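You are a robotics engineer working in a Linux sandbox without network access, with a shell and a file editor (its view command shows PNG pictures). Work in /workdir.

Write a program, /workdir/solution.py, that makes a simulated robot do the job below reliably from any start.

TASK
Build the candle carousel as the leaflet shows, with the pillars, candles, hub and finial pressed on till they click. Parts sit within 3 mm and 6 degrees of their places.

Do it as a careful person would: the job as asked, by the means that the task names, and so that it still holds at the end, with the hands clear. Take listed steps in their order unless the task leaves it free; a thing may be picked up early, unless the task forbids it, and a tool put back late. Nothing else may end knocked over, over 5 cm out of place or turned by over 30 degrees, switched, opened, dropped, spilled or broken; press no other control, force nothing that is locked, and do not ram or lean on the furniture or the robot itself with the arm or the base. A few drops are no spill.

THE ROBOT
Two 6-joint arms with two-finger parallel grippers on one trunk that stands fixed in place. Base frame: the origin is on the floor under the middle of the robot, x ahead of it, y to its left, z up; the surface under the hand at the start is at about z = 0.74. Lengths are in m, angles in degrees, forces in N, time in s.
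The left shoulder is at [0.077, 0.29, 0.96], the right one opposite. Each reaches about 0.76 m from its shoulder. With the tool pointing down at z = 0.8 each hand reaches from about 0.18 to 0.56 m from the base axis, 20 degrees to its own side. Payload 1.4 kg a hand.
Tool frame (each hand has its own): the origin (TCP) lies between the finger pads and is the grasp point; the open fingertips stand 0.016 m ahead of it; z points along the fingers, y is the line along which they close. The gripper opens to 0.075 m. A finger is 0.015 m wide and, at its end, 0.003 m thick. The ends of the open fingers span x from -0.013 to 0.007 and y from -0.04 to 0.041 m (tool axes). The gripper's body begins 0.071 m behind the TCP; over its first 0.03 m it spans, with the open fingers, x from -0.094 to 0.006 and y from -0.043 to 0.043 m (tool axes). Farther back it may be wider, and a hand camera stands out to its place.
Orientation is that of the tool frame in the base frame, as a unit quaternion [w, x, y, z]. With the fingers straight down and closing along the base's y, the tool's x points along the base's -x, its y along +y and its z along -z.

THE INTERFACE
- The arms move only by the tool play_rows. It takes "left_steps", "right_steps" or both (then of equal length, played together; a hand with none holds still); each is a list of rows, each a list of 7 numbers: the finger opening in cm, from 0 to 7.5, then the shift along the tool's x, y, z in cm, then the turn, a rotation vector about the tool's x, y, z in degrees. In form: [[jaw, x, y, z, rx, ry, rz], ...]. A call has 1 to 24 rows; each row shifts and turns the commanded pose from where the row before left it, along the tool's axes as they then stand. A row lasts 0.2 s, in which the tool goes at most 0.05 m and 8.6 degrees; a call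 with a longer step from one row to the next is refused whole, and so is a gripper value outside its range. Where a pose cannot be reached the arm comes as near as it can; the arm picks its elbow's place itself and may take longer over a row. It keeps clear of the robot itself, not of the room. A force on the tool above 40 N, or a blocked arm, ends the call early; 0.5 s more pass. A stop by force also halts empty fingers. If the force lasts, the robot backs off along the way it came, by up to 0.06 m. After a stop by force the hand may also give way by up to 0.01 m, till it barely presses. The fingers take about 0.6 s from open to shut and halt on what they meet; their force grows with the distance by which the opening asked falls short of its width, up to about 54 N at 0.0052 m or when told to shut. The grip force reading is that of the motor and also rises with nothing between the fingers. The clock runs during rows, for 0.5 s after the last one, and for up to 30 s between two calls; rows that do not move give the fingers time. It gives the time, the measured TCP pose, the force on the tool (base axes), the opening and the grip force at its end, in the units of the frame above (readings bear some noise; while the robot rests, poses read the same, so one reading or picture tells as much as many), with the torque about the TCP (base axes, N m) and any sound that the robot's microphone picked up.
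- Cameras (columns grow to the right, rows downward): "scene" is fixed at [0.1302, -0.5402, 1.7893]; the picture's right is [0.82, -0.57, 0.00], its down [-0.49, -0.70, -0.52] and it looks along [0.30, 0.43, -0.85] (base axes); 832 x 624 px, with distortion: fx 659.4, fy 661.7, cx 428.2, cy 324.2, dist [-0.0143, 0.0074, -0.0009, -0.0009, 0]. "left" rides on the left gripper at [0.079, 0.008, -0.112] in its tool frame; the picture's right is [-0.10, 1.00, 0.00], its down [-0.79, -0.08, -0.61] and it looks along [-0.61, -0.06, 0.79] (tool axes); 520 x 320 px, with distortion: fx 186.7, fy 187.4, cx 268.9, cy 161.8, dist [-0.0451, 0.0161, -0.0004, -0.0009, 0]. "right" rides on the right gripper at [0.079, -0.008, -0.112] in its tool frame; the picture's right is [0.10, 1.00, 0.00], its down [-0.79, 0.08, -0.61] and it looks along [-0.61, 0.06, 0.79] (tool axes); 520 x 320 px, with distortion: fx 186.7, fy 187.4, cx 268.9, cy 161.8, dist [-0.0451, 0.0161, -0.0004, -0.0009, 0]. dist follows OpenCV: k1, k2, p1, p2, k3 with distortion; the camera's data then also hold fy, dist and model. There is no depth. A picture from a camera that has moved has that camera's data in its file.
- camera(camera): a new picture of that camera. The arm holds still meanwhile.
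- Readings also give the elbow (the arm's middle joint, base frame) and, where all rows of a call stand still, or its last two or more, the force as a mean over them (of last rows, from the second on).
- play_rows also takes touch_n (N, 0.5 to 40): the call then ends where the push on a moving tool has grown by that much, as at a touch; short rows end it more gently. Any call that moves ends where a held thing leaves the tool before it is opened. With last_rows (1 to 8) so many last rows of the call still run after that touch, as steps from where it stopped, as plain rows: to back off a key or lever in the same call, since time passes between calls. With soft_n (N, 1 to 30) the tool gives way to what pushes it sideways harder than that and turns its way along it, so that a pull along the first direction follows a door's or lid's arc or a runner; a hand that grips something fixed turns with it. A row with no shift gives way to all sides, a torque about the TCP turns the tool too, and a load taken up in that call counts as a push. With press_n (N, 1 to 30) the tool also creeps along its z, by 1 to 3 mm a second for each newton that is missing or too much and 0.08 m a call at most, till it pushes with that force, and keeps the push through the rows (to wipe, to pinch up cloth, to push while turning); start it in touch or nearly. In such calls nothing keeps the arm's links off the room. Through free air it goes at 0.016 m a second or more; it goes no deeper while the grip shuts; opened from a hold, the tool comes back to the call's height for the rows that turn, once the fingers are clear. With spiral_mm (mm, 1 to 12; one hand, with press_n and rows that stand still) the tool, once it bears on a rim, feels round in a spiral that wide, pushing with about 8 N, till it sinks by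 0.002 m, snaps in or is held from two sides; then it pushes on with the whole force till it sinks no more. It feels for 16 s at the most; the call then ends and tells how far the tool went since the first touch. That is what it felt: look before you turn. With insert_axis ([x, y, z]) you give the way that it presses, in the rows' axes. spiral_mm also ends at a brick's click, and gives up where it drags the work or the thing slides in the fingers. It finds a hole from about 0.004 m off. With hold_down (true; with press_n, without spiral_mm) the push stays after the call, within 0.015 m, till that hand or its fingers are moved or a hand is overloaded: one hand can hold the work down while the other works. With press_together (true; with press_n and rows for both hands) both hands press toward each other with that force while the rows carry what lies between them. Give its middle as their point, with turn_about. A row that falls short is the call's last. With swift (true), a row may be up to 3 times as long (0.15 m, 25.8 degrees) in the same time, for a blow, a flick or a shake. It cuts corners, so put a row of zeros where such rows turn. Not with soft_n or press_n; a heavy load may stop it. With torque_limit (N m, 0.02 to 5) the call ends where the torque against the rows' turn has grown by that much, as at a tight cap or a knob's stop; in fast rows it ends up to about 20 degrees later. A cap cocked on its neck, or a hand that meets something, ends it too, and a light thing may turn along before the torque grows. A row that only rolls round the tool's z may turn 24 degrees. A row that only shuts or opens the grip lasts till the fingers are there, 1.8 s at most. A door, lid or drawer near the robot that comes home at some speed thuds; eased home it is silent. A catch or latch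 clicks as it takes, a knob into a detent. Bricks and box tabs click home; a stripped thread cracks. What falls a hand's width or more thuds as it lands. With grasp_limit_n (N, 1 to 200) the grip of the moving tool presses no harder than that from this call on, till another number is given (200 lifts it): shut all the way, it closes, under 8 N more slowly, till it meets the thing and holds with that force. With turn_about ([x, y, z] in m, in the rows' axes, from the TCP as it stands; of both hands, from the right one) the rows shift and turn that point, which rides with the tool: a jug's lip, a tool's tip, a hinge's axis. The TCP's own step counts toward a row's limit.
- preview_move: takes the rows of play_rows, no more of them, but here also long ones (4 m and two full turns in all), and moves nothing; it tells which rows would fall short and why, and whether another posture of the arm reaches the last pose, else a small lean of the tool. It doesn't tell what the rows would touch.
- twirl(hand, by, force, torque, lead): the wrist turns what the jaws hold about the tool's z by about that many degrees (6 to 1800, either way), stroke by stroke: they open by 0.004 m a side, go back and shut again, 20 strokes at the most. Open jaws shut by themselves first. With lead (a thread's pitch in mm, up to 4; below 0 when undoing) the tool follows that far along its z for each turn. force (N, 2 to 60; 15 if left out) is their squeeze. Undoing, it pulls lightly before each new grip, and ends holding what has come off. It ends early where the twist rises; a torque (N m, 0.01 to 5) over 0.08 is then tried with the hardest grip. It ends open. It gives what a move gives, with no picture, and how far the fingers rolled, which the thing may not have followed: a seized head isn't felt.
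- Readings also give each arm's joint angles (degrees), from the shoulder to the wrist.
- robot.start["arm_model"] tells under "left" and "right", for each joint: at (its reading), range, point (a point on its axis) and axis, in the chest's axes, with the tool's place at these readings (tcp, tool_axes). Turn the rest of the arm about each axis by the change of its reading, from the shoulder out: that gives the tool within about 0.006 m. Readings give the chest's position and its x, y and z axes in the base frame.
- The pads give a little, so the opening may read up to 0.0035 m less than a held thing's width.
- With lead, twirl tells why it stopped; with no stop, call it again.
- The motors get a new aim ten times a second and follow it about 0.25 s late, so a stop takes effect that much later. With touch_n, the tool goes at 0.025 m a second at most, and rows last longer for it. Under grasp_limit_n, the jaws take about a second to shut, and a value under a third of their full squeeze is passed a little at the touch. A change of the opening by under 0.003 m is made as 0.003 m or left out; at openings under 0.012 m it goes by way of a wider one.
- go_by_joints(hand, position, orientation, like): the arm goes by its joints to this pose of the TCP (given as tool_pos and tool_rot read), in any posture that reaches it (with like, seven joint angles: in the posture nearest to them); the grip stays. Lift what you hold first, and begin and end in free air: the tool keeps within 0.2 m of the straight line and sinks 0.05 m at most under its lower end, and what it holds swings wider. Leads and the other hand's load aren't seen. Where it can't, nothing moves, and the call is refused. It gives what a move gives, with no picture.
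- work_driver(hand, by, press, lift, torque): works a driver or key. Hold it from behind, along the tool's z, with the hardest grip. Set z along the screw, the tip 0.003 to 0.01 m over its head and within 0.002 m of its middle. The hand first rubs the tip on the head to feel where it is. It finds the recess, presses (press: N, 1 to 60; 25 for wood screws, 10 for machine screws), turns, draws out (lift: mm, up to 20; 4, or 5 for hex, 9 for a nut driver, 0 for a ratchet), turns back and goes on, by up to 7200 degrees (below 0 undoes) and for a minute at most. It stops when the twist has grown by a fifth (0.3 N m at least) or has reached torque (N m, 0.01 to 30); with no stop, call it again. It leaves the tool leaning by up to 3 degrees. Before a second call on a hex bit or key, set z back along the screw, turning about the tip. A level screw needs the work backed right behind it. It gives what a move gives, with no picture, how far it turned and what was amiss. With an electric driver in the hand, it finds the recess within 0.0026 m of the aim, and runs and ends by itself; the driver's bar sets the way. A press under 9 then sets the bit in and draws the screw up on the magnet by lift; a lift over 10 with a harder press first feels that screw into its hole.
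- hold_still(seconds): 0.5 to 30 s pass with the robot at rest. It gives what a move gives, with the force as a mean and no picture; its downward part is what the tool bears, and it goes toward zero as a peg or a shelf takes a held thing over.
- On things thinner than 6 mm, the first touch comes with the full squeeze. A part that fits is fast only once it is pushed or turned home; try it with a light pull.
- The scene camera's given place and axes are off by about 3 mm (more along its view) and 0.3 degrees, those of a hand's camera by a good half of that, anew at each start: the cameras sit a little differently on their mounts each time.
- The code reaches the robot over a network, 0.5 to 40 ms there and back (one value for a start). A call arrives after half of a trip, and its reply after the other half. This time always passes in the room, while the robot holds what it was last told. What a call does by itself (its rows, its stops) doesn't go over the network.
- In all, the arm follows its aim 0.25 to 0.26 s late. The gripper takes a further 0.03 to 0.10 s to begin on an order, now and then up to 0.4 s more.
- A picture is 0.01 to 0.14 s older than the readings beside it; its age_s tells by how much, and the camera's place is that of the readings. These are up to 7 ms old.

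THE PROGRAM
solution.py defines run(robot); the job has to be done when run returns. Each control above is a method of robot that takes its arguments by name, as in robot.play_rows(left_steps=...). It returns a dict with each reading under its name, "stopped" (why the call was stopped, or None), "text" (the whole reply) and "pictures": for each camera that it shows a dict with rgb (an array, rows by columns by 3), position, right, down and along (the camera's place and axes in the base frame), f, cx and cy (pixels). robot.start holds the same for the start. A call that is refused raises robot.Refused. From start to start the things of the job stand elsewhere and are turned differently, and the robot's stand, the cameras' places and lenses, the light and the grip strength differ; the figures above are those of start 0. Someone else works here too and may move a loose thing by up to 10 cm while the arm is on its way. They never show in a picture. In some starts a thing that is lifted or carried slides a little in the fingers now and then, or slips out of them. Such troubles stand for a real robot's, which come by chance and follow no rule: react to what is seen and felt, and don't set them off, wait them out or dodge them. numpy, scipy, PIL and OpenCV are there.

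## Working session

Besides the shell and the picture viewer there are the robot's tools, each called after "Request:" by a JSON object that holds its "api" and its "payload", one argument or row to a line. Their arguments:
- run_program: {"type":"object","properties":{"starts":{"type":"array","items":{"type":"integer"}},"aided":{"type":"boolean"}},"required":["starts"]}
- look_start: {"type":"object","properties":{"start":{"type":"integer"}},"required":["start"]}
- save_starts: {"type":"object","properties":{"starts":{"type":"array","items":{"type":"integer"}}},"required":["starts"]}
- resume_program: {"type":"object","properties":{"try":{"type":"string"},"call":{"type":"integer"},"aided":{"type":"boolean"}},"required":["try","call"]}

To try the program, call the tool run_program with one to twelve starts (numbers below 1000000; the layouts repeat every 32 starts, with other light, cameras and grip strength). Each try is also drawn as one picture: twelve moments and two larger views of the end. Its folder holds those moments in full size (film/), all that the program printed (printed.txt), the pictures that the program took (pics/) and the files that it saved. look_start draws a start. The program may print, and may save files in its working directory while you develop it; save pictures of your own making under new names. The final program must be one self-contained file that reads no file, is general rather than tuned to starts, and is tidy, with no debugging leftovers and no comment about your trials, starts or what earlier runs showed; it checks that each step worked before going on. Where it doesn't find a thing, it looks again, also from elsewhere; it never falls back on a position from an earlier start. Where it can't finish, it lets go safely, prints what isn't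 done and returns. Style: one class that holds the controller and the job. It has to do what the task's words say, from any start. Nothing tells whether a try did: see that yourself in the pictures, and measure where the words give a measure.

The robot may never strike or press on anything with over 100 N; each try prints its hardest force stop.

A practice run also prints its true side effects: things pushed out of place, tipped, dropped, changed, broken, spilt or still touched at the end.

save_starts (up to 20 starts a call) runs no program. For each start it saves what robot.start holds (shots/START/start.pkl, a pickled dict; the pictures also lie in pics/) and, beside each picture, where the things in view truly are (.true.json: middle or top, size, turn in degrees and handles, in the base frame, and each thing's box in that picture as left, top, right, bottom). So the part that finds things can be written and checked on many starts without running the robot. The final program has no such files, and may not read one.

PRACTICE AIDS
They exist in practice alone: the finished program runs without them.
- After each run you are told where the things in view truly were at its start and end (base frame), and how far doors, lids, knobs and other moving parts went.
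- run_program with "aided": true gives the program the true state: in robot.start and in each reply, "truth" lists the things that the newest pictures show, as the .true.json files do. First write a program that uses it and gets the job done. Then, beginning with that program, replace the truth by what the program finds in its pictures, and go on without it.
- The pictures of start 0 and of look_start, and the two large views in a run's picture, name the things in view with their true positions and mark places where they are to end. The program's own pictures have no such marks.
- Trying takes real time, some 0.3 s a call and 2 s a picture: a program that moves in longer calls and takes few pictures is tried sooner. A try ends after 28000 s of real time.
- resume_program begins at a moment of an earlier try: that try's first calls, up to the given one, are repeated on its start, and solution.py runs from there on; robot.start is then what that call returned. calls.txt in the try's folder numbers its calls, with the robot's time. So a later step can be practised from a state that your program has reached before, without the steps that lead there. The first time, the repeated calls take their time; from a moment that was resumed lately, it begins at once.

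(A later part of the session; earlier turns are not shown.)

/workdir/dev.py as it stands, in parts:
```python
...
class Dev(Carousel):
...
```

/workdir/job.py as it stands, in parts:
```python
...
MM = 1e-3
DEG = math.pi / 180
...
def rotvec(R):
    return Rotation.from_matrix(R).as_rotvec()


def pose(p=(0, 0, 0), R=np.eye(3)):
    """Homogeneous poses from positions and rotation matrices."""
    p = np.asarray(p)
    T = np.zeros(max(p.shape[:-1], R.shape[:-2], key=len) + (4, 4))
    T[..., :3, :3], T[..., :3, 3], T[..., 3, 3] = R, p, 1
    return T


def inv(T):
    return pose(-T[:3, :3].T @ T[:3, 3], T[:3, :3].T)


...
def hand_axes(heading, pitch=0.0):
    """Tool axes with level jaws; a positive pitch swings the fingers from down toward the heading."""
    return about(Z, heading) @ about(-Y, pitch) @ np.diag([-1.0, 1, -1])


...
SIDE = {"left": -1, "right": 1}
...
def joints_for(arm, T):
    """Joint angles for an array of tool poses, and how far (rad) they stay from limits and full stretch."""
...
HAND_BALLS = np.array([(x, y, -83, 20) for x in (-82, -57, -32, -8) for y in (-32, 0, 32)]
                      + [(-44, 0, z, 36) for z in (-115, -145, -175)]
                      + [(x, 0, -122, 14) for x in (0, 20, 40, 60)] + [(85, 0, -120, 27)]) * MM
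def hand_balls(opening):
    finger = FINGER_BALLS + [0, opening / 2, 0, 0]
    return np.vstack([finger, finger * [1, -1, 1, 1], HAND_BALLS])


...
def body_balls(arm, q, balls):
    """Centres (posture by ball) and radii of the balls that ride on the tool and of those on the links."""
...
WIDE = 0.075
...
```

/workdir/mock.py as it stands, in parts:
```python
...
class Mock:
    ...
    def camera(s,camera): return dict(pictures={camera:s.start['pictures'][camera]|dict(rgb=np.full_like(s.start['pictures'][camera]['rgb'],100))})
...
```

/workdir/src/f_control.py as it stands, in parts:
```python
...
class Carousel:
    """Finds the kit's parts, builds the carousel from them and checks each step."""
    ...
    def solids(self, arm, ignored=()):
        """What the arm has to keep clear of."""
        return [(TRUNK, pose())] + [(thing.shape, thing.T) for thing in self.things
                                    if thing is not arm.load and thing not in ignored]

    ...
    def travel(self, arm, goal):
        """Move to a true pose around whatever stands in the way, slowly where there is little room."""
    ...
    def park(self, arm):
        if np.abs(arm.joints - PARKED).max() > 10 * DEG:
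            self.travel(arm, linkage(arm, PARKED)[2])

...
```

View /workdir/v/m.png

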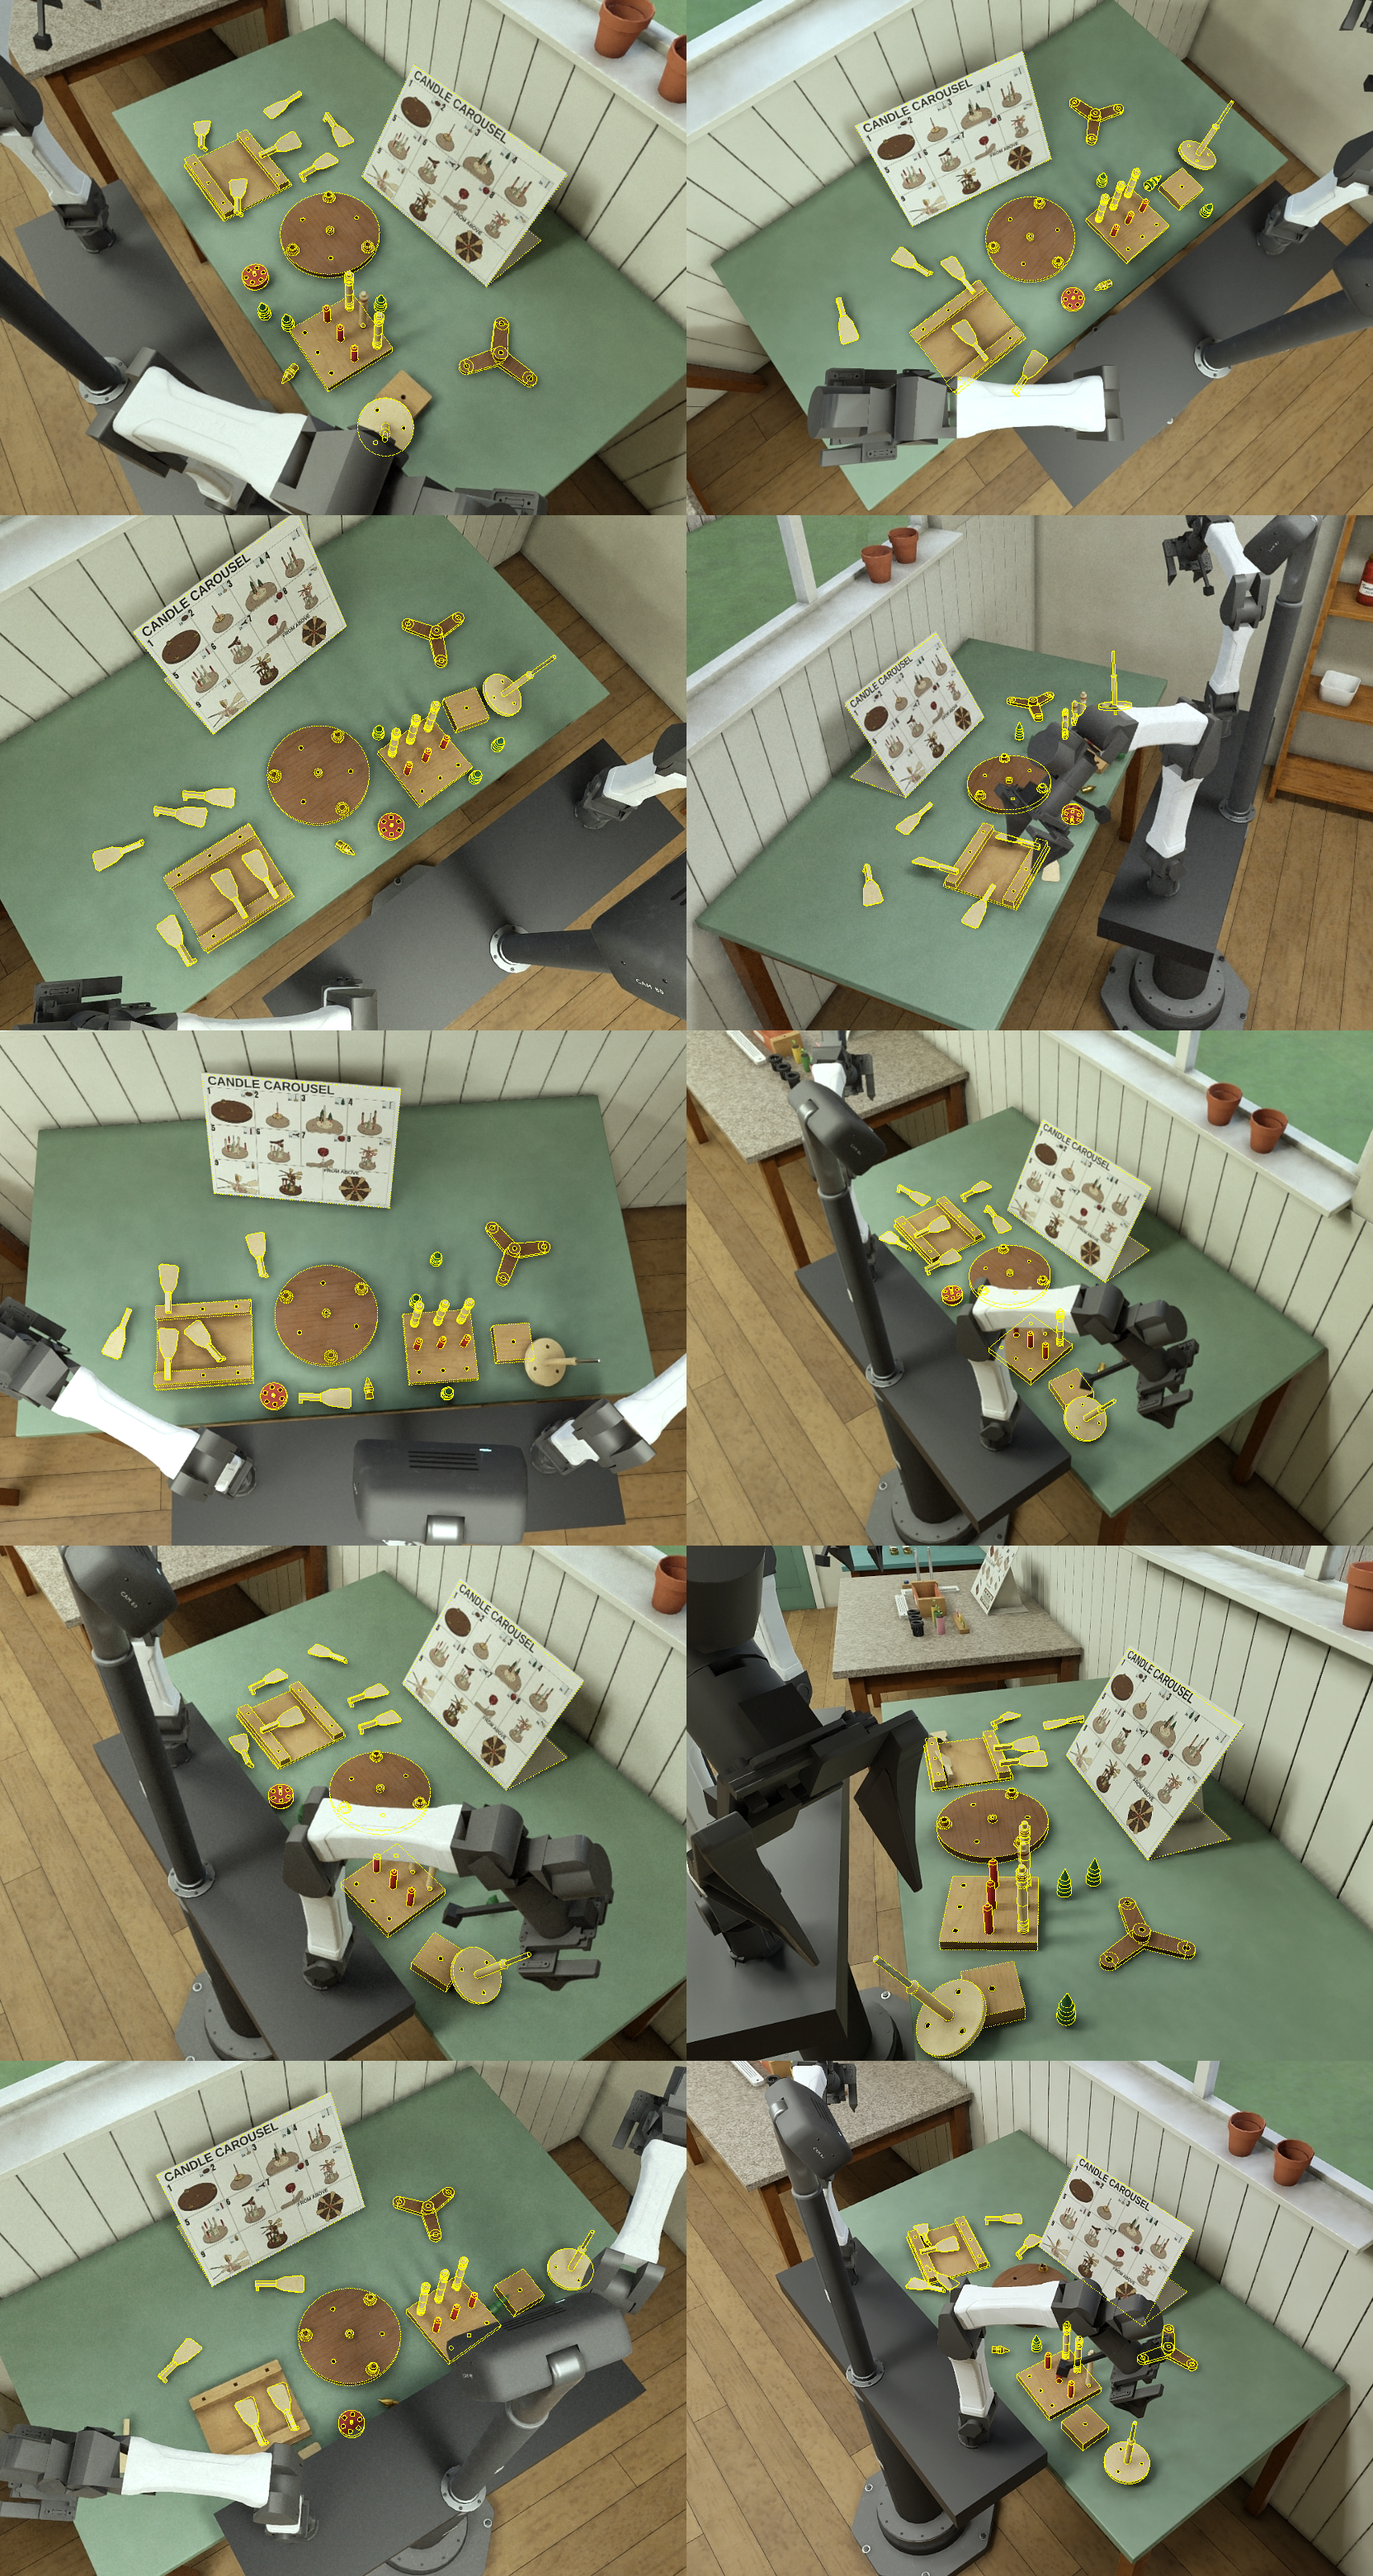

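```bash
cd /workdir; python3 t_det.py 6 | grep -E "^turntable"; python3 t_det.py 0 | grep -E "^(block|pillar)" | head -14;  python3 t_det.py 3 | grep -E "^vane" | awk '$2>0.5'
cat > solution.py <<'E'
import sys; sys.path.insert(0,'/workdir')
from dev import *
def run(robot):
    s=Carousel(robot); D=dict(start={k:v for k,v in robot.start.items()},shots=[]); last=[None]
    rd=s.read
    def read(r): last[0]={k:v for k,v in r.items() if k not in('pictures','truth')}; rd(r)
    s.read=read
    def shot(name):
        r=robot.camera(camera=name); D['shots'].append((name,last[0],r['pictures'][name],r.get('truth')))
    for a in s.arms: s.park(a)
    shot('scene')
    for arm in s.arms:
        sg=-SIDE[arm.name]
        for p,hd,pt in (((.40,.16,1.0),-25,5),((.30,.08,1.0),-55,-5),((.30,.40,1.0),10,-5),((.44,.40,1.0),35,15)):
            s.travel(arm,pose((p[0],sg*p[1],p[2]),hand_axes(sg*hd*DEG,pt*DEG))); shot(arm.name)
        s.park(arm)
    pickle.dump(D,open('/workdir/data/%s.pkl'%os.getcwd().split('start')[-1],'wb'))
E
python3 mock.py; rm -f /workdir/data//tmp* 
```

```text
turntable 0.45 160 0.69 0.69 3352 False [ 275.2 -369.3  741.7] 25 147
turntable 0.32 178 0.66 0.66 3396 False [ 264.6 -361.3  740. ] 0 -4
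turntable 0.28 160 0.59 0.59 3351 False [ 268.5 -374.3  741.7] 25 106
turntable 0.33 167 0.66 0.66 3328 False [ 264.4 -361.3  740. ] 0 83
turntable 0.32 176 0.66 0.66 3294 False [ 264.5 -361.3  740. ] 1 174
turntable 0.36 161 0.61 0.61 3358 False [ 275.1 -369.8  741.6] 25 162
turntable 0.36 159 0.71 0.71 3356 False [ 275.  -370.   741.6] 25 178
turntable 0.35 160 0.51 0.51 3351 False [ 275.4 -369.9  741.6] 25 -166
turntable 0.36 158 0.58 0.58 3360 False [ 275.2 -369.8  741.6] 25 -152
turntable 0.35 154 0.65 0.65 3362 False [ 275.3 -370.2  741.7] 25 -138
turntable 0.38 160 0.73 0.73 3355 False [ 275.2 -369.6  740.5] 24 -123
turntable 0.35 158 0.56 0.56 3354 False [ 275.2 -369.8  741.7] 25 -110
turntable 0.21 158 0.14 0.14 3177 False [378.2 432.4 740. ] 1 -126
turntable 0.16 155 0.07 0.07 3298 False [365.1 423.3 740. ] 0 50
turntable 0.14 141 0.20 0.20 3291 False [379.2 432.1 741.3] 25 165
turntable 0.12 158 0.28 0.28 3181 False [371.9 434.1 740. ] 1 -147
turntable 0.18 165 0.19 0.19 3271 False [370.  441.4 741.6] 25 -105
turntable 0.17 153 0.11 0.11 3216 False [377.8 432.  740. ] 2 -167
turntable 0.19 144 -0.02 -0.02 3254 False [411.2 432.6 742.2] 26 170
turntable 0.17 162 0.29 0.29 3166 False [378.5 432.1 740. ] 0 -141
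turntable 0.17 158 0.25 0.25 3236 False [364.7 423.5 740. ] 0 171
turntable 0.12 153 0.21 0.21 3223 False [361.5 433.4 740. ] 0 -158
turntable 0.18 153 0.32 0.32 3272 False [368.7 441.5 741.5] 25 -99
turntable 0.14 144 0.08 0.08 3266 False [363.5 447.1 740.4] 24 -86
turntable 0.15 158 0.16 0.16 3196 False [364.9 423.9 740. ] 0 -104
block 0.85 86 0.27 0.28 3455 False [ 399.9 -319.8  740. ] 0 11
block 0.37 97 0.34 0.35 3392 False [ 412.9 -317.2  740. ] 0 101
block 0.86 86 0.28 0.29 3387 False [ 399.9 -319.8  740. ] 0 -169
block 0.84 87 0.27 0.29 3455 False [ 399.9 -319.8  740. ] 0 11
block 0.11 75 0.30 0.31 3295 False [ 408.2 -315.   740. ] 0 124
pillar 0.83 69 0.35 0.35 449 True [427.6 -96.5 750. ] 0 178
pillar 0.77 55 0.53 0.53 451 True [ 424.3 -200.5  750. ] 0 178
pillar 0.85 68 0.35 0.35 450 True [427.6 -96.4 750. ] 0 178
pillar 0.74 55 0.53 0.53 451 True [ 424.4 -200.6  750. ] 0 178
pillar 0.28 60 0.33 0.33 541 False [606.3 412.2 752.6] 92 4
pillar 0.25 51 0.53 0.53 517 False [452.3 392.4 755.1] 94 180
pillar 0.47 44 0.36 0.36 549 False [604.5 374.2 743.3] 88 165
pillar 0.25 89 0.50 0.50 451 False [349.5 250.  758.8] 92 -135
pillar 0.25 81 0.37 0.37 502 False [337.3 256.3 754.1] 92 -134
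vane 0.95 37 0.26 0.50 397 True [388.3 215.  764.3] 1 1
vane 0.97 66 0.66 0.66 469 True [538.5 364.7 764.4] 1 1
vane 0.98 67 0.66 0.66 473 True [538.6 364.6 764.4] 2 0
vane 0.97 38 0.25 0.49 404 True [388.3 215.  764.3] 1 1
vane 0.96 68 0.80 0.80 786 False [753.3 425.  752.8] 31 130
vane 0.98 90 0.69 0.69 844 False [442.8 368.3 756.8] 32 83
vane 0.98 78 0.68 0.68 585 False [719.8 169.5 753.1] 31 74
vane 0.63 50 0.58 0.58 249 False [ 494.3 -336.1  752.7] 164 -80
vane 0.98 77 0.68 0.68 586 False [719.8 169.6 753.1] 32 74
vane 0.98 92 0.69 0.69 842 False [442.7 368.4 757. ] 32 83
vane 0.96 68 0.80 0.80 785 False [753.3 425.  752.7] 31 130
vane 0.63 50 0.58 0.58 249 False [ 494.2 -336.1  752.7] 164 -80Traceback (most recent call last):
  File "/workdir/mock.py", line 33, in <module>
    import solution,time; os.makedirs('/tmp/mock',exist_ok=True); os.chdir('/tmp/mock'); t=time.time(); a=(sys.argv+['0'])[1]; m=Mock(int(a)) if a.isdigit() else resumed('/workdir/'+a); solution.run(m); print('mock ok',m.calls,m.r['t'],time.time()-t)
                                                                                                                                                                                          ~~~~~~~~~~~~^^^
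  File "/workdir/solution.py", line 17, in run
    pickle.dump(D,open('/workdir/data/%s.pkl'%os.getcwd().split('start')[-1],'wb'))
                  ~~~~^^^^^^^^^^^^^^^^^^^^^^^^^^^^^^^^^^^^^^^^^^^^^^^^^^^^^^^^^^^^
FileNotFoundError: [Errno 2] No such file or directory: '/workdir/data//tmp/mock.pkl'
```

Request:
{"api": "run_program", "payload": {
  "starts": [0,3,5,14,17,21,22],
  "aided": true
}}

```text
start 0: the program crashed; ended at 14 s after 6 calls; force stops 0; side effects: none; picture: runs/035_start0/film.png
truly, at the start (base frame, m): carousel base middle [0.504, 0.101, 0.756], turned -93.0 degrees; turntable middle [0.311, -0.35, 0.83], turned -70.0 degrees; fir tree middle [0.485, -0.121, 0.771], turned -172.0 degrees; fir tree middle [0.272, 0.006, 0.771], turned 43.0 degrees; fir tree middle [0.299, -0.045, 0.771], turned -175.0 degrees; three-armed yoke middle [0.622, -0.37, 0.752], turned -167.0 degrees; vane middle [0.405, 0.566, 0.747], turned 64.0 degrees; vane middle [0.381, 0.321, 0.752], turned 61.0 degrees; vane middle [0.593, 0.293, 0.747], turned 10.0 degrees; vane middle [0.642, 0.541, 0.747], turned -177.0 degrees; vane middle [0.54, 0.39, 0.767], turned 0.0 degrees; vane middle [0.705, 0.375, 0.747], turned -95.0 degrees; pillar middle [0.428, -0.088, 0.825], turned -92.0 degrees; candle middle [0.373, -0.086, 0.783], turned -92.0 degrees; pillar middle [0.426, -0.14, 0.825], turned -92.0 degrees; candle middle [0.371, -0.138, 0.783], turned -92.0 degrees
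truly, at the end (base frame, m): carousel base middle [0.504, 0.101, 0.756], turned -93.0 degrees; turntable middle [0.311, -0.35, 0.83], turned -70.0 degrees; fir tree middle [0.485, -0.121, 0.771], turned -172.0 degrees; fir tree middle [0.272, 0.006, 0.771], turned 43.0 degrees; fir tree middle [0.299, -0.045, 0.771], turned -175.0 degrees; three-armed yoke middle [0.622, -0.37, 0.752], turned -167.0 degrees; vane middle [0.405, 0.566, 0.747], turned 64.0 degrees; vane middle [0.381, 0.321, 0.752], turned 61.0 degrees; vane middle [0.593, 0.293, 0.747], turned 10.0 degrees; vane middle [0.642, 0.541, 0.747], turned -177.0 degrees; vane middle [0.54, 0.39, 0.767], turned 0.0 degrees; vane middle [0.705, 0.375, 0.747], turned -95.0 degrees; pillar middle [0.428, -0.088, 0.825], turned -92.0 degrees; candle middle [0.373, -0.086, 0.783], turned -92.0 degrees; pillar middle [0.426, -0.14, 0.825], turned -92.0 degrees; candle middle [0.371, -0.138, 0.783], turned -92.0 degrees
Traceback (most recent call last):
  File "solution.py", line 15, in run
    s.travel(arm,pose((p[0],sg*p[1],p[2]),hand_axes(sg*hd*DEG,pt*DEG))); shot(arm.name)
    ~~~~~~~~^^^^^^^^^^^^^^^^^^^^^^^^^^^^^^^^^^^^^^^^^^^^^^^^^^^^^^^^^^^
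  File "/workdir/job.py", line 1275, in travel
    self.play(arm, list(reading_for(arm, linkage(arm, q)[2])))
    ~~~~~~~~~^^^^^^^^^^^^^^^^^^^^^^^^^^^^^^^^^^^^^^^^^^^^^^^^^
  File "/workdir/job.py", line 1211, in play
    raise Trouble(f"the {arm.name} arm was held up")
job.Trouble: the left arm was held up

start 3: the program crashed; ended at 14 s after 6 calls; force stops 0; side effects: none; picture: runs/035_start3/film.png
truly, at the start (base frame, m): carousel base middle [0.561, 0.004, 0.756], turned -88.0 degrees; turntable middle [0.413, -0.47, 0.83], turned 81.0 degrees; fir tree middle [0.56, -0.161, 0.771], turned 166.0 degrees; fir tree middle [0.619, -0.203, 0.771], turned -131.0 degrees; fir tree middle [0.311, -0.231, 0.771], turned -164.0 degrees; three-armed yoke middle [0.668, -0.379, 0.752], turned -84.0 degrees; vane middle [0.446, 0.421, 0.751], turned 84.0 degrees; vane middle [0.345, 0.231, 0.747], turned 107.0 degrees; vane middle [0.44, 0.215, 0.767], turned 0.0 degrees; vane middle [0.59, 0.365, 0.767], turned 0.0 degrees; vane middle [0.712, 0.232, 0.747], turned 56.0 degrees; vane middle [0.718, 0.464, 0.747], turned 130.0 degrees; pillar middle [0.468, -0.183, 0.825], turned -100.0 degrees; candle middle [0.414, -0.174, 0.783], turned -100.0 degrees; pillar middle [0.46, -0.235, 0.825], turned -100.0 degrees; candle middle [0.406, -0.225, 0.783], turned -100.0 degrees
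truly, at the end (base frame, m): carousel base middle [0.561, 0.004, 0.756], turned -88.0 degrees; turntable middle [0.413, -0.47, 0.83], turned 81.0 degrees; fir tree middle [0.56, -0.161, 0.771], turned 166.0 degrees; fir tree middle [0.619, -0.203, 0.771], turned -131.0 degrees; fir tree middle [0.311, -0.231, 0.771], turned -164.0 degrees; three-armed yoke middle [0.668, -0.379, 0.752], turned -84.0 degrees; vane middle [0.446, 0.421, 0.751], turned 84.0 degrees; vane middle [0.345, 0.231, 0.747], turned 107.0 degrees; vane middle [0.44, 0.215, 0.767], turned 0.0 degrees; vane middle [0.59, 0.365, 0.767], turned 0.0 degrees; vane middle [0.748, 0.216, 0.747], turned 85.0 degrees; vane middle [0.718, 0.464, 0.747], turned 130.0 degrees; pillar middle [0.468, -0.183, 0.825], turned -100.0 degrees; candle middle [0.414, -0.174, 0.783], turned -100.0 degrees; pillar middle [0.46, -0.235, 0.825], turned -100.0 degrees; candle middle [0.406, -0.225, 0.783], turned -100.0 degrees
Traceback (most recent call last):
  File "solution.py", line 15, in run
    s.travel(arm,pose((p[0],sg*p[1],p[2]),hand_axes(sg*hd*DEG,pt*DEG))); shot(arm.name)
    ~~~~~~~~^^^^^^^^^^^^^^^^^^^^^^^^^^^^^^^^^^^^^^^^^^^^^^^^^^^^^^^^^^^
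  File "/workdir/job.py", line 1275, in travel
    self.play(arm, list(reading_for(arm, linkage(arm, q)[2])))
    ~~~~~~~~~^^^^^^^^^^^^^^^^^^^^^^^^^^^^^^^^^^^^^^^^^^^^^^^^^
  File "/workdir/job.py", line 1211, in play
    raise Trouble(f"the {arm.name} arm was held up")
job.Trouble: the left arm was held up

start 5: the program crashed; ended at 14 s after 6 calls; force stops 0; side effects: none; picture: runs/035_start5/film.png
truly, at the start (base frame, m): carousel base middle [0.455, -0.012, 0.756], turned -86.0 degrees; turntable middle [0.364, -0.455, 0.83], turned -136.0 degrees; fir tree middle [0.227, 0.08, 0.771], turned 156.0 degrees; fir tree middle [0.432, -0.332, 0.771], turned 83.0 degrees; fir tree middle [0.448, -0.412, 0.771], turned -9.0 degrees; three-armed yoke middle [0.575, -0.266, 0.752], turned 85.0 degrees; vane middle [0.35, 0.402, 0.751], turned 79.0 degrees; vane middle [0.248, 0.428, 0.754], turned -80.0 degrees; vane middle [0.34, 0.215, 0.767], turned 0.0 degrees; vane middle [0.593, 0.361, 0.747], turned -86.0 degrees; vane middle [0.49, 0.29, 0.767], turned 0.0 degrees; vane middle [0.54, 0.179, 0.747], turned 6.0 degrees; pillar middle [0.352, -0.186, 0.825], turned -91.0 degrees; candle middle [0.297, -0.185, 0.783], turned -91.0 degrees; pillar middle [0.351, -0.238, 0.825], turned -91.0 degrees; candle middle [0.296, -0.237, 0.783], turned -91.0 degrees
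truly, at the end (base frame, m): carousel base middle [0.455, -0.012, 0.756], turned -86.0 degrees; turntable middle [0.364, -0.455, 0.83], turned -136.0 degrees; fir tree middle [0.227, 0.08, 0.771], turned 156.0 degrees; fir tree middle [0.432, -0.332, 0.771], turned 83.0 degrees; fir tree middle [0.448, -0.412, 0.771], turned -9.0 degrees; three-armed yoke middle [0.575, -0.266, 0.752], turned 85.0 degrees; vane middle [0.35, 0.402, 0.751], turned 79.0 degrees; vane middle [0.248, 0.428, 0.754], turned -80.0 degrees; vane middle [0.34, 0.215, 0.767], turned 0.0 degrees; vane middle [0.593, 0.361, 0.747], turned -86.0 degrees; vane middle [0.49, 0.29, 0.767], turned 0.0 degrees; vane middle [0.552, 0.142, 0.747], turned 35.0 degrees; pillar middle [0.352, -0.186, 0.825], turned -91.0 degrees; candle middle [0.297, -0.185, 0.783], turned -91.0 degrees; pillar middle [0.351, -0.238, 0.825], turned -91.0 degrees; candle middle [0.296, -0.237, 0.783], turned -91.0 degrees
Traceback (most recent call last):
  File "solution.py", line 15, in run
    s.travel(arm,pose((p[0],sg*p[1],p[2]),hand_axes(sg*hd*DEG,pt*DEG))); shot(arm.name)
    ~~~~~~~~^^^^^^^^^^^^^^^^^^^^^^^^^^^^^^^^^^^^^^^^^^^^^^^^^^^^^^^^^^^
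  File "/workdir/job.py", line 1275, in travel
    self.play(arm, list(reading_for(arm, linkage(arm, q)[2])))
    ~~~~~~~~~^^^^^^^^^^^^^^^^^^^^^^^^^^^^^^^^^^^^^^^^^^^^^^^^^
  File "/workdir/job.py", line 1211, in play
    raise Trouble(f"the {arm.name} arm was held up")
job.Trouble: the left arm was held up

start 14: the program crashed; ended at 14 s after 6 calls; force stops 0; side effects: none; picture: runs/035_start14/film.png
truly, at the start (base frame, m): carousel base middle [0.44, 0.01, 0.756], turned -97.0 degrees; turntable middle [0.263, -0.421, 0.83], turned -94.0 degrees; fir tree middle [0.58, -0.206, 0.771], turned 12.0 degrees; fir tree middle [0.521, -0.218, 0.771], turned -1.0 degrees; fir tree middle [0.448, -0.452, 0.771], turned -40.0 degrees; three-armed yoke middle [0.624, -0.359, 0.752], turned -126.0 degrees; vane middle [0.387, 0.406, 0.751], turned 97.0 degrees; vane middle [0.376, 0.244, 0.762], turned 93.0 degrees; vane middle [0.569, 0.472, 0.747], turned 44.0 degrees; vane middle [0.716, 0.387, 0.747], turned 157.0 degrees; vane middle [0.556, 0.279, 0.767], turned -1.0 degrees; vane middle [0.555, 0.204, 0.767], turned -1.0 degrees; pillar middle [0.457, -0.195, 0.825], turned -107.0 degrees; candle middle [0.404, -0.179, 0.783], turned -107.0 degrees; pillar middle [0.442, -0.245, 0.825], turned -107.0 degrees; candle middle [0.389, -0.229, 0.783], turned -107.0 degrees
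truly, at the end (base frame, m): carousel base middle [0.44, 0.01, 0.756], turned -97.0 degrees; turntable middle [0.263, -0.421, 0.83], turned -94.0 degrees; fir tree middle [0.58, -0.206, 0.771], turned 12.0 degrees; fir tree middle [0.521, -0.218, 0.771], turned -1.0 degrees; fir tree middle [0.448, -0.452, 0.771], turned -40.0 degrees; three-armed yoke middle [0.624, -0.359, 0.752], turned -126.0 degrees; vane middle [0.387, 0.406, 0.751], turned 97.0 degrees; vane middle [0.376, 0.244, 0.762], turned 93.0 degrees; vane middle [0.569, 0.472, 0.747], turned 44.0 degrees; vane middle [0.725, 0.425, 0.747], turned -175.0 degrees; vane middle [0.556, 0.279, 0.767], turned -1.0 degrees; vane middle [0.555, 0.204, 0.767], turned -1.0 degrees; pillar middle [0.457, -0.195, 0.825], turned -107.0 degrees; candle middle [0.404, -0.179, 0.783], turned -107.0 degrees; pillar middle [0.442, -0.245, 0.825], turned -107.0 degrees; candle middle [0.389, -0.229, 0.783], turned -107.0 degrees
Traceback (most recent call last):
  File "solution.py", line 15, in run
    s.travel(arm,pose((p[0],sg*p[1],p[2]),hand_axes(sg*hd*DEG,pt*DEG))); shot(arm.name)
    ~~~~~~~~^^^^^^^^^^^^^^^^^^^^^^^^^^^^^^^^^^^^^^^^^^^^^^^^^^^^^^^^^^^
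  File "/workdir/job.py", line 1275, in travel
    self.play(arm, list(reading_for(arm, linkage(arm, q)[2])))
    ~~~~~~~~~^^^^^^^^^^^^^^^^^^^^^^^^^^^^^^^^^^^^^^^^^^^^^^^^^
  File "/workdir/job.py", line 1211, in play
    raise Trouble(f"the {arm.name} arm was held up")
job.Trouble: the left arm was held up

start 17: the program crashed; ended at 12 s after 6 calls; force stops 0; side effects: none; picture: runs/035_start17/film.png
truly, at the start (base frame, m): carousel base middle [0.47, 0.096, 0.756], turned -94.0 degrees; turntable middle [0.388, -0.373, 0.83], turned 156.0 degrees; fir tree middle [0.26, -0.034, 0.771], turned -55.0 degrees; fir tree middle [0.268, -0.095, 0.771], turned 60.0 degrees; fir tree middle [0.488, -0.065, 0.771], turned 45.0 degrees; three-armed yoke middle [0.619, -0.224, 0.752], turned -39.0 degrees; vane middle [0.269, 0.393, 0.747], turned 120.0 degrees; vane middle [0.417, 0.573, 0.747], turned -173.0 degrees; vane middle [0.429, 0.294, 0.751], turned -105.0 degrees; vane middle [0.635, 0.53, 0.747], turned 20.0 degrees; vane middle [0.54, 0.39, 0.767], turned 0.0 degrees; vane middle [0.563, 0.3, 0.747], turned -136.0 degrees; pillar middle [0.423, -0.078, 0.825], turned -90.0 degrees; candle middle [0.368, -0.078, 0.783], turned -90.0 degrees; pillar middle [0.423, -0.13, 0.825], turned -90.0 degrees; candle middle [0.368, -0.13, 0.783], turned -90.0 degrees
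truly, at the end (base frame, m): carousel base middle [0.47, 0.096, 0.756], turned -94.0 degrees; turntable middle [0.388, -0.373, 0.83], turned 156.0 degrees; fir tree middle [0.26, -0.034, 0.771], turned -55.0 degrees; fir tree middle [0.268, -0.095, 0.771], turned 60.0 degrees; fir tree middle [0.488, -0.065, 0.771], turned 45.0 degrees; three-armed yoke middle [0.619, -0.224, 0.752], turned -39.0 degrees; vane middle [0.269, 0.393, 0.747], turned 120.0 degrees; vane middle [0.417, 0.573, 0.747], turned -173.0 degrees; vane middle [0.429, 0.294, 0.751], turned -105.0 degrees; vane middle [0.635, 0.53, 0.747], turned 20.0 degrees; vane middle [0.54, 0.39, 0.767], turned 0.0 degrees; vane middle [0.563, 0.3, 0.747], turned -136.0 degrees; pillar middle [0.423, -0.078, 0.825], turned -90.0 degrees; candle middle [0.368, -0.078, 0.783], turned -90.0 degrees; pillar middle [0.423, -0.13, 0.825], turned -90.0 degrees; candle middle [0.368, -0.13, 0.783], turned -90.0 degrees
Traceback (most recent call last):
  File "solution.py", line 15, in run
    s.travel(arm,pose((p[0],sg*p[1],p[2]),hand_axes(sg*hd*DEG,pt*DEG))); shot(arm.name)
    ~~~~~~~~^^^^^^^^^^^^^^^^^^^^^^^^^^^^^^^^^^^^^^^^^^^^^^^^^^^^^^^^^^^
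  File "/workdir/job.py", line 1275, in travel
    self.play(arm, list(reading_for(arm, linkage(arm, q)[2])))
    ~~~~~~~~~^^^^^^^^^^^^^^^^^^^^^^^^^^^^^^^^^^^^^^^^^^^^^^^^^
  File "/workdir/job.py", line 1211, in play
    raise Trouble(f"the {arm.name} arm was held up")
job.Trouble: the left arm was held up

start 21: the program crashed; ended at 14 s after 6 calls; force stops 0; side effects: none; picture: runs/035_start21/film.png
truly, at the start (base frame, m): carousel base middle [0.378, 0.0, 0.756], turned -90.0 degrees; turntable middle [0.246, -0.523, 0.838], turned 24.0 degrees; fir tree middle [0.195, -0.278, 0.759], turned 72.0 degrees; fir tree middle [0.189, -0.378, 0.751], turned 86.0 degrees; fir tree middle [0.261, -0.331, 0.763], turned -77.0 degrees; three-armed yoke middle [0.547, -0.331, 0.752], turned 71.0 degrees; vane middle [0.398, 0.523, 0.747], turned 134.0 degrees; vane middle [0.307, 0.284, 0.767], turned -5.0 degrees; vane middle [0.301, 0.209, 0.767], turned -5.0 degrees; vane middle [0.527, 0.357, 0.747], turned -68.0 degrees; vane middle [0.574, 0.073, 0.747], turned -118.0 degrees; vane middle [0.19, 0.241, 0.747], turned -96.0 degrees; pillar middle [0.341, -0.168, 0.825], turned -85.0 degrees; candle middle [0.286, -0.172, 0.783], turned -85.0 degrees; pillar middle [0.345, -0.22, 0.825], turned -85.0 degrees; candle middle [0.29, -0.224, 0.783], turned -85.0 degrees
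truly, at the end (base frame, m): carousel base middle [0.378, 0.0, 0.756], turned -90.0 degrees; turntable middle [0.246, -0.523, 0.838], turned 24.0 degrees; fir tree middle [0.195, -0.278, 0.759], turned 72.0 degrees; fir tree middle [0.189, -0.378, 0.751], turned 86.0 degrees; fir tree middle [0.261, -0.331, 0.763], turned -77.0 degrees; three-armed yoke middle [0.547, -0.331, 0.752], turned 71.0 degrees; vane middle [0.42, 0.554, 0.747], turned 163.0 degrees; vane middle [0.307, 0.284, 0.767], turned -5.0 degrees; vane middle [0.301, 0.209, 0.767], turned -5.0 degrees; vane middle [0.527, 0.357, 0.747], turned -68.0 degrees; vane middle [0.574, 0.073, 0.747], turned -118.0 degrees; vane middle [0.19, 0.241, 0.747], turned -96.0 degrees; pillar middle [0.341, -0.168, 0.825], turned -85.0 degrees; candle middle [0.286, -0.172, 0.783], turned -85.0 degrees; pillar middle [0.345, -0.22, 0.825], turned -85.0 degrees; candle middle [0.29, -0.224, 0.783], turned -85.0 degrees
Traceback (most recent call last):
  File "solution.py", line 15, in run
    s.travel(arm,pose((p[0],sg*p[1],p[2]),hand_axes(sg*hd*DEG,pt*DEG))); shot(arm.name)
    ~~~~~~~~^^^^^^^^^^^^^^^^^^^^^^^^^^^^^^^^^^^^^^^^^^^^^^^^^^^^^^^^^^^
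  File "/workdir/job.py", line 1275, in travel
    self.play(arm, list(reading_for(arm, linkage(arm, q)[2])))
    ~~~~~~~~~^^^^^^^^^^^^^^^^^^^^^^^^^^^^^^^^^^^^^^^^^^^^^^^^^
  File "/workdir/job.py", line 1211, in play
    raise Trouble(f"the {arm.name} arm was held up")
job.Trouble: the left arm was held up

start 22: the program crashed; ended at 13 s after 6 calls; force stops 0; side effects: none; picture: runs/035_start22/film.png
truly, at the start (base frame, m): carousel base middle [0.478, 0.035, 0.756], turned 2.0 degrees; turntable middle [0.323, -0.527, 0.838], turned -78.0 degrees; fir tree middle [0.52, -0.222, 0.771], turned -143.0 degrees; fir tree middle [0.231, -0.012, 0.771], turned 20.0 degrees; fir tree middle [0.372, -0.124, 0.771], turned -133.0 degrees; three-armed yoke middle [0.645, -0.361, 0.752], turned -167.0 degrees; vane middle [0.371, 0.43, 0.751], turned 71.0 degrees; vane middle [0.367, 0.336, 0.767], turned -15.0 degrees; vane middle [0.305, 0.193, 0.757], turned 85.0 degrees; vane middle [0.602, 0.338, 0.747], turned -29.0 degrees; vane middle [0.254, 0.242, 0.747], turned 113.0 degrees; vane middle [0.586, 0.22, 0.747], turned 4.0 degrees; pillar middle [0.407, -0.202, 0.825], turned -95.0 degrees; candle middle [0.352, -0.197, 0.783], turned -95.0 degrees; pillar middle [0.402, -0.254, 0.825], turned -95.0 degrees; candle middle [0.348, -0.249, 0.783], turned -95.0 degrees
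truly, at the end (base frame, m): carousel base middle [0.478, 0.035, 0.756], turned 2.0 degrees; turntable middle [0.323, -0.527, 0.838], turned -78.0 degrees; fir tree middle [0.52, -0.222, 0.771], turned -143.0 degrees; fir tree middle [0.231, -0.012, 0.771], turned 20.0 degrees; fir tree middle [0.372, -0.124, 0.771], turned -133.0 degrees; three-armed yoke middle [0.645, -0.361, 0.752], turned -167.0 degrees; vane middle [0.371, 0.43, 0.751], turned 71.0 degrees; vane middle [0.367, 0.336, 0.767], turned -15.0 degrees; vane middle [0.305, 0.193, 0.757], turned 85.0 degrees; vane middle [0.602, 0.338, 0.747], turned -29.0 degrees; vane middle [0.261, 0.246, 0.747], turned 119.0 degrees; vane middle [0.594, 0.187, 0.747], turned 30.0 degrees; pillar middle [0.407, -0.202, 0.825], turned -95.0 degrees; candle middle [0.352, -0.197, 0.783], turned -95.0 degrees; pillar middle [0.402, -0.254, 0.825], turned -95.0 degrees; candle middle [0.348, -0.249, 0.783], turned -95.0 degrees
Traceback (most recent call last):
  File "solution.py", line 15, in run
    s.travel(arm,pose((p[0],sg*p[1],p[2]),hand_axes(sg*hd*DEG,pt*DEG))); shot(arm.name)
    ~~~~~~~~^^^^^^^^^^^^^^^^^^^^^^^^^^^^^^^^^^^^^^^^^^^^^^^^^^^^^^^^^^^
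  File "/workdir/job.py", line 1275, in travel
    self.play(arm, list(reading_for(arm, linkage(arm, q)[2])))
    ~~~~~~~~~^^^^^^^^^^^^^^^^^^^^^^^^^^^^^^^^^^^^^^^^^^^^^^^^^
  File "/workdir/job.py", line 1211, in play
    raise Trouble(f"the {arm.name} arm was held up")
job.Trouble: the left arm was held up
```

```bash
cd /workdir; cp solution.py collect.py; cat > solution.py <<'E'
import sys; sys.path.insert(0,'/workdir')
from dev import *
def run(robot):
    s=Dev(robot); s.verbose=False; L,R=s.arms
    for a in s.arms: s.park(a)
    s.travel(L,pose((.40,.16,1.0),hand_axes(-25*DEG,5*DEG)))
    rng=np.random.default_rng(0); out=[]
    def prev(T):
        st=inv(L.command)@T; row=np.r_[7.5,100*st[:3,3],rotvec(st[:3,:3])/DEG].round(2).tolist()
        try: return robot.preview_move(left_steps=[row])['text']
        except robot.Refused as e: return 'REFUSED '+str(e)
    s.p(prev(pose((.30,.08,1.0),hand_axes(-55*DEG,-5*DEG))))
    while len(out)<700:
        T=pose((rng.uniform(.17,.45),rng.uniform(-.2,.6),rng.uniform(.76,1.08)),hand_axes(rng.uniform(-np.pi,np.pi),rng.uniform(-.8,1.2)))
        q,sl=joints_for(L,T)
        if sl<3*DEG: continue
        room=s.room(L,q[None],hand_balls(WIDE),s.solids(L))[0]
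        if room<-.02: continue
        out.append((T,q,room,prev(T)))
    pickle.dump((out,L.foot,R.joints),open('/workdir/probe2.pkl','wb'))
    try: s.travel(L,pose((.30,.08,1.0),hand_axes(-55*DEG,-5*DEG)))
    except Trouble: pass
E
```

```text
(no output)
```

Request:
{"api": "run_program", "payload": {
  "starts": [0],
  "aided": true
}}

```text
start 0: the program ran to its end; ended at 33 s after 705 calls; force stops 0; side effects: none; picture: runs/036_start0/film.png
truly, at the start (base frame, m): carousel base middle [0.504, 0.101, 0.756], turned -93.0 degrees; turntable middle [0.311, -0.35, 0.83], turned -70.0 degrees; fir tree middle [0.485, -0.121, 0.771], turned -172.0 degrees; fir tree middle [0.272, 0.006, 0.771], turned 43.0 degrees; fir tree middle [0.299, -0.045, 0.771], turned -175.0 degrees; three-armed yoke middle [0.622, -0.37, 0.752], turned -167.0 degrees; vane middle [0.405, 0.566, 0.747], turned 64.0 degrees; vane middle [0.381, 0.321, 0.752], turned 61.0 degrees; vane middle [0.593, 0.293, 0.747], turned 10.0 degrees; vane middle [0.642, 0.541, 0.747], turned -177.0 degrees; vane middle [0.54, 0.39, 0.767], turned 0.0 degrees; vane middle [0.705, 0.375, 0.747], turned -95.0 degrees; pillar middle [0.428, -0.088, 0.825], turned -92.0 degrees; candle middle [0.373, -0.086, 0.783], turned -92.0 degrees; pillar middle [0.426, -0.14, 0.825], turned -92.0 degrees; candle middle [0.371, -0.138, 0.783], turned -92.0 degrees
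truly, at the end (base frame, m): carousel base middle [0.504, 0.101, 0.756], turned -93.0 degrees; turntable middle [0.311, -0.35, 0.83], turned -70.0 degrees; fir tree middle [0.485, -0.121, 0.771], turned -172.0 degrees; fir tree middle [0.272, 0.006, 0.771], turned 43.0 degrees; fir tree middle [0.299, -0.045, 0.771], turned -175.0 degrees; three-armed yoke middle [0.622, -0.37, 0.752], turned -167.0 degrees; vane middle [0.405, 0.566, 0.747], turned 64.0 degrees; vane middle [0.381, 0.321, 0.752], turned 61.0 degrees; vane middle [0.593, 0.293, 0.747], turned 10.0 degrees; vane middle [0.642, 0.541, 0.747], turned -177.0 degrees; vane middle [0.54, 0.39, 0.767], turned 0.0 degrees; vane middle [0.705, 0.375, 0.747], turned -95.0 degrees; pillar middle [0.428, -0.088, 0.825], turned -92.0 degrees; candle middle [0.373, -0.086, 0.783], turned -92.0 degrees; pillar middle [0.426, -0.14, 0.825], turned -92.0 degrees; candle middle [0.371, -0.138, 0.783], turned -92.0 degrees
```

```bash
cd /workdir; cat runs/036_start0/log.txt | cut -c1-700; python3 - <<'E'
import pickle,re,collections
out,foot,_=pickle.load(open('/workdir/probe2.pkl','rb'))
c=collections.Counter(re.sub(r'-?[\d.]+','#',o[3])[:230] for o in out)
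for k,v in c.most_common(8): print(v,k)
E
```

```text
[12] left hand would fall short: row 1 (row 1: joint 4 at its end (1 is at the shoulder); short by 0.022 m and 5.0 degrees; no clear posture reaches the last pose from here; it does with the tool turned by [9.0, -12.0, -1.0] degrees about the base axes)
[12] HELD UP None left hand out of reach, approached as far as the arm can: row 6 (row 6: joint 4 at its end (1 is at the shoulder); short by 0.009 m and 2.0 degrees) [324.6  93.9 995.9] [8.0, -6.6, 3.4]
665 every row is in reach
16 left hand would fall short: row # (row #: joint # at its end (# is at the shoulder); short by # m and # degrees; another posture of the arm reaches the last pose)
14 left hand would fall short: row # (row #: the arm would meet the robot's body; short by # m and # degrees; no clear posture reaches the last pose from here; it does with the tool turned by [#, #, #] degrees about the base axes)
4 left hand would fall short: row # (row #: the arm would meet the robot's body; short by # m and # degrees; no clear posture reaches the last pose from here)
1 left hand would fall short: row # (row #: the arm would meet the robot's body; short by # m and # degrees; another posture of the arm reaches the last pose)
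```

```bash
cd /workdir; python3 - <<'E'
from dev import *
from types import SimpleNamespace as NS
out,foot,_=pickle.load(open('/workdir/probe2.pkl','rb')); L=NS(name='left',foot=foot)
print('target',joints_for(L,pose((.30,.08,1.0),hand_axes(-55*DEG,-5*DEG))))
for T,q,room,t in out:
    if 'body' in t:
        c,r=body_balls(L,q[None],HAND_BALLS); d=np.hypot(c[0,:,0],c[0,:,1])-r
        print('room %.0f'%(room/MM),T[:3,3]/MM,q/DEG,'pole %.0f'%(d.min()/MM), t.split('short by')[1][:9])
ok=np.array([o[2] for o in out if 'every' in o[3]]); print(np.histogram(ok/MM,[-20,-10,0,5,10,20,30,41])[0])
E
```

```text
target (array([ 0.8,  0.5,  1.2,  1.6,  1.6, -0.2]), np.float64(-0.042746715778738675))
room 0 [219.6 110.5 780.1] [ 17.9  20.9 157.7  -5.2  54.8 101.3] pole 220  0.004 m 
room -3 [ 188.9 -145.4  841.6] [ 73.8  45.2  72.1  53.7 101.5  51.5] pole 91  0.007 m 
room -8 [194.7  50.6 788.4] [55.9 59.1 78.2 78.5 82.8  9.8] pole 165  0.004 m 
room -13 [184.5 376.8 865.8] [-29.6 -24.7 149.2  45.9  85.8 -23.2] pole 201  0.064 m 
room -20 [231.6 534.  826.6] [-58.6  -5.7 159.1 -16.4  78.5 -12.1] pole 245  0.036 m 
room -16 [175.6 -15.3 865.1] [ 79.7  23.5 104.1  54.6  95.7 -68.5] pole 64  0.027 m 
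room -7 [214.7 107.  812. ] [ 47.9   1.1 144.9  18.2  74.7 -43.1] pole 171  0.013 m 
room -14 [208.5  73.  846. ] [ 59.5 -15.6 158.4  -4.3  96.2   7. ] pole 157  0.005 m 
room -9 [ 201.4 -181.   840.6] [ 75.7  38.7  87.4  24.2 101.3  18.9] pole 85  0.021 m 
room -11 [201.8 368.2 837. ] [-19.8 -17.8 152.2  45.7  80.5 -90.9] pole 225  0.017 m 
room -16 [204.6 218.8 844.8] [ 57.4 -12.  151.4  49.  131.5 102.7] pole 130  0.006 m 
room -9 [219.9 207.1 865.4] [-17.2 -12.7 159.9  37.3  52.5  82.6] pole 235  0.015 m 
room -19 [234.6 351.1 778.4] [-55.3  30.8 142.1  30.2  59.2  50.3] pole 359  0.026 m 
room -5 [184.4 320.4 790.8] [  4.5  17.4 142.5  39.1  96.  -16.9] pole 269  0.005 m 
room -4 [209.5  59.5 802.5] [ 57.   17.7 126.8  27.6  92.5  17.2] pole 154  0.008 m 
room -14 [193.1 230.2 846.4] [ 37.   -6.4 143.5  46.2  91.6 -26.2] pole 226  0.015 m 
room -11 [251.8 322.3 867.5] [ 40.1  -2.4 154.6  38.5 130.7 -73.8] pole 219  0.017 m 
room -13 [182.9  -5.8 843.9] [ 70.5  11.5 124.4  25.3 102.8  32.9] pole 78  0.021 m 
room -7 [273.4 200.2 853.5] [ 57.1  -1.7 150.3  29.7 121.7 -93.3] pole 165  0.015 m 
[  3  11  16  20  38  56 521]
```

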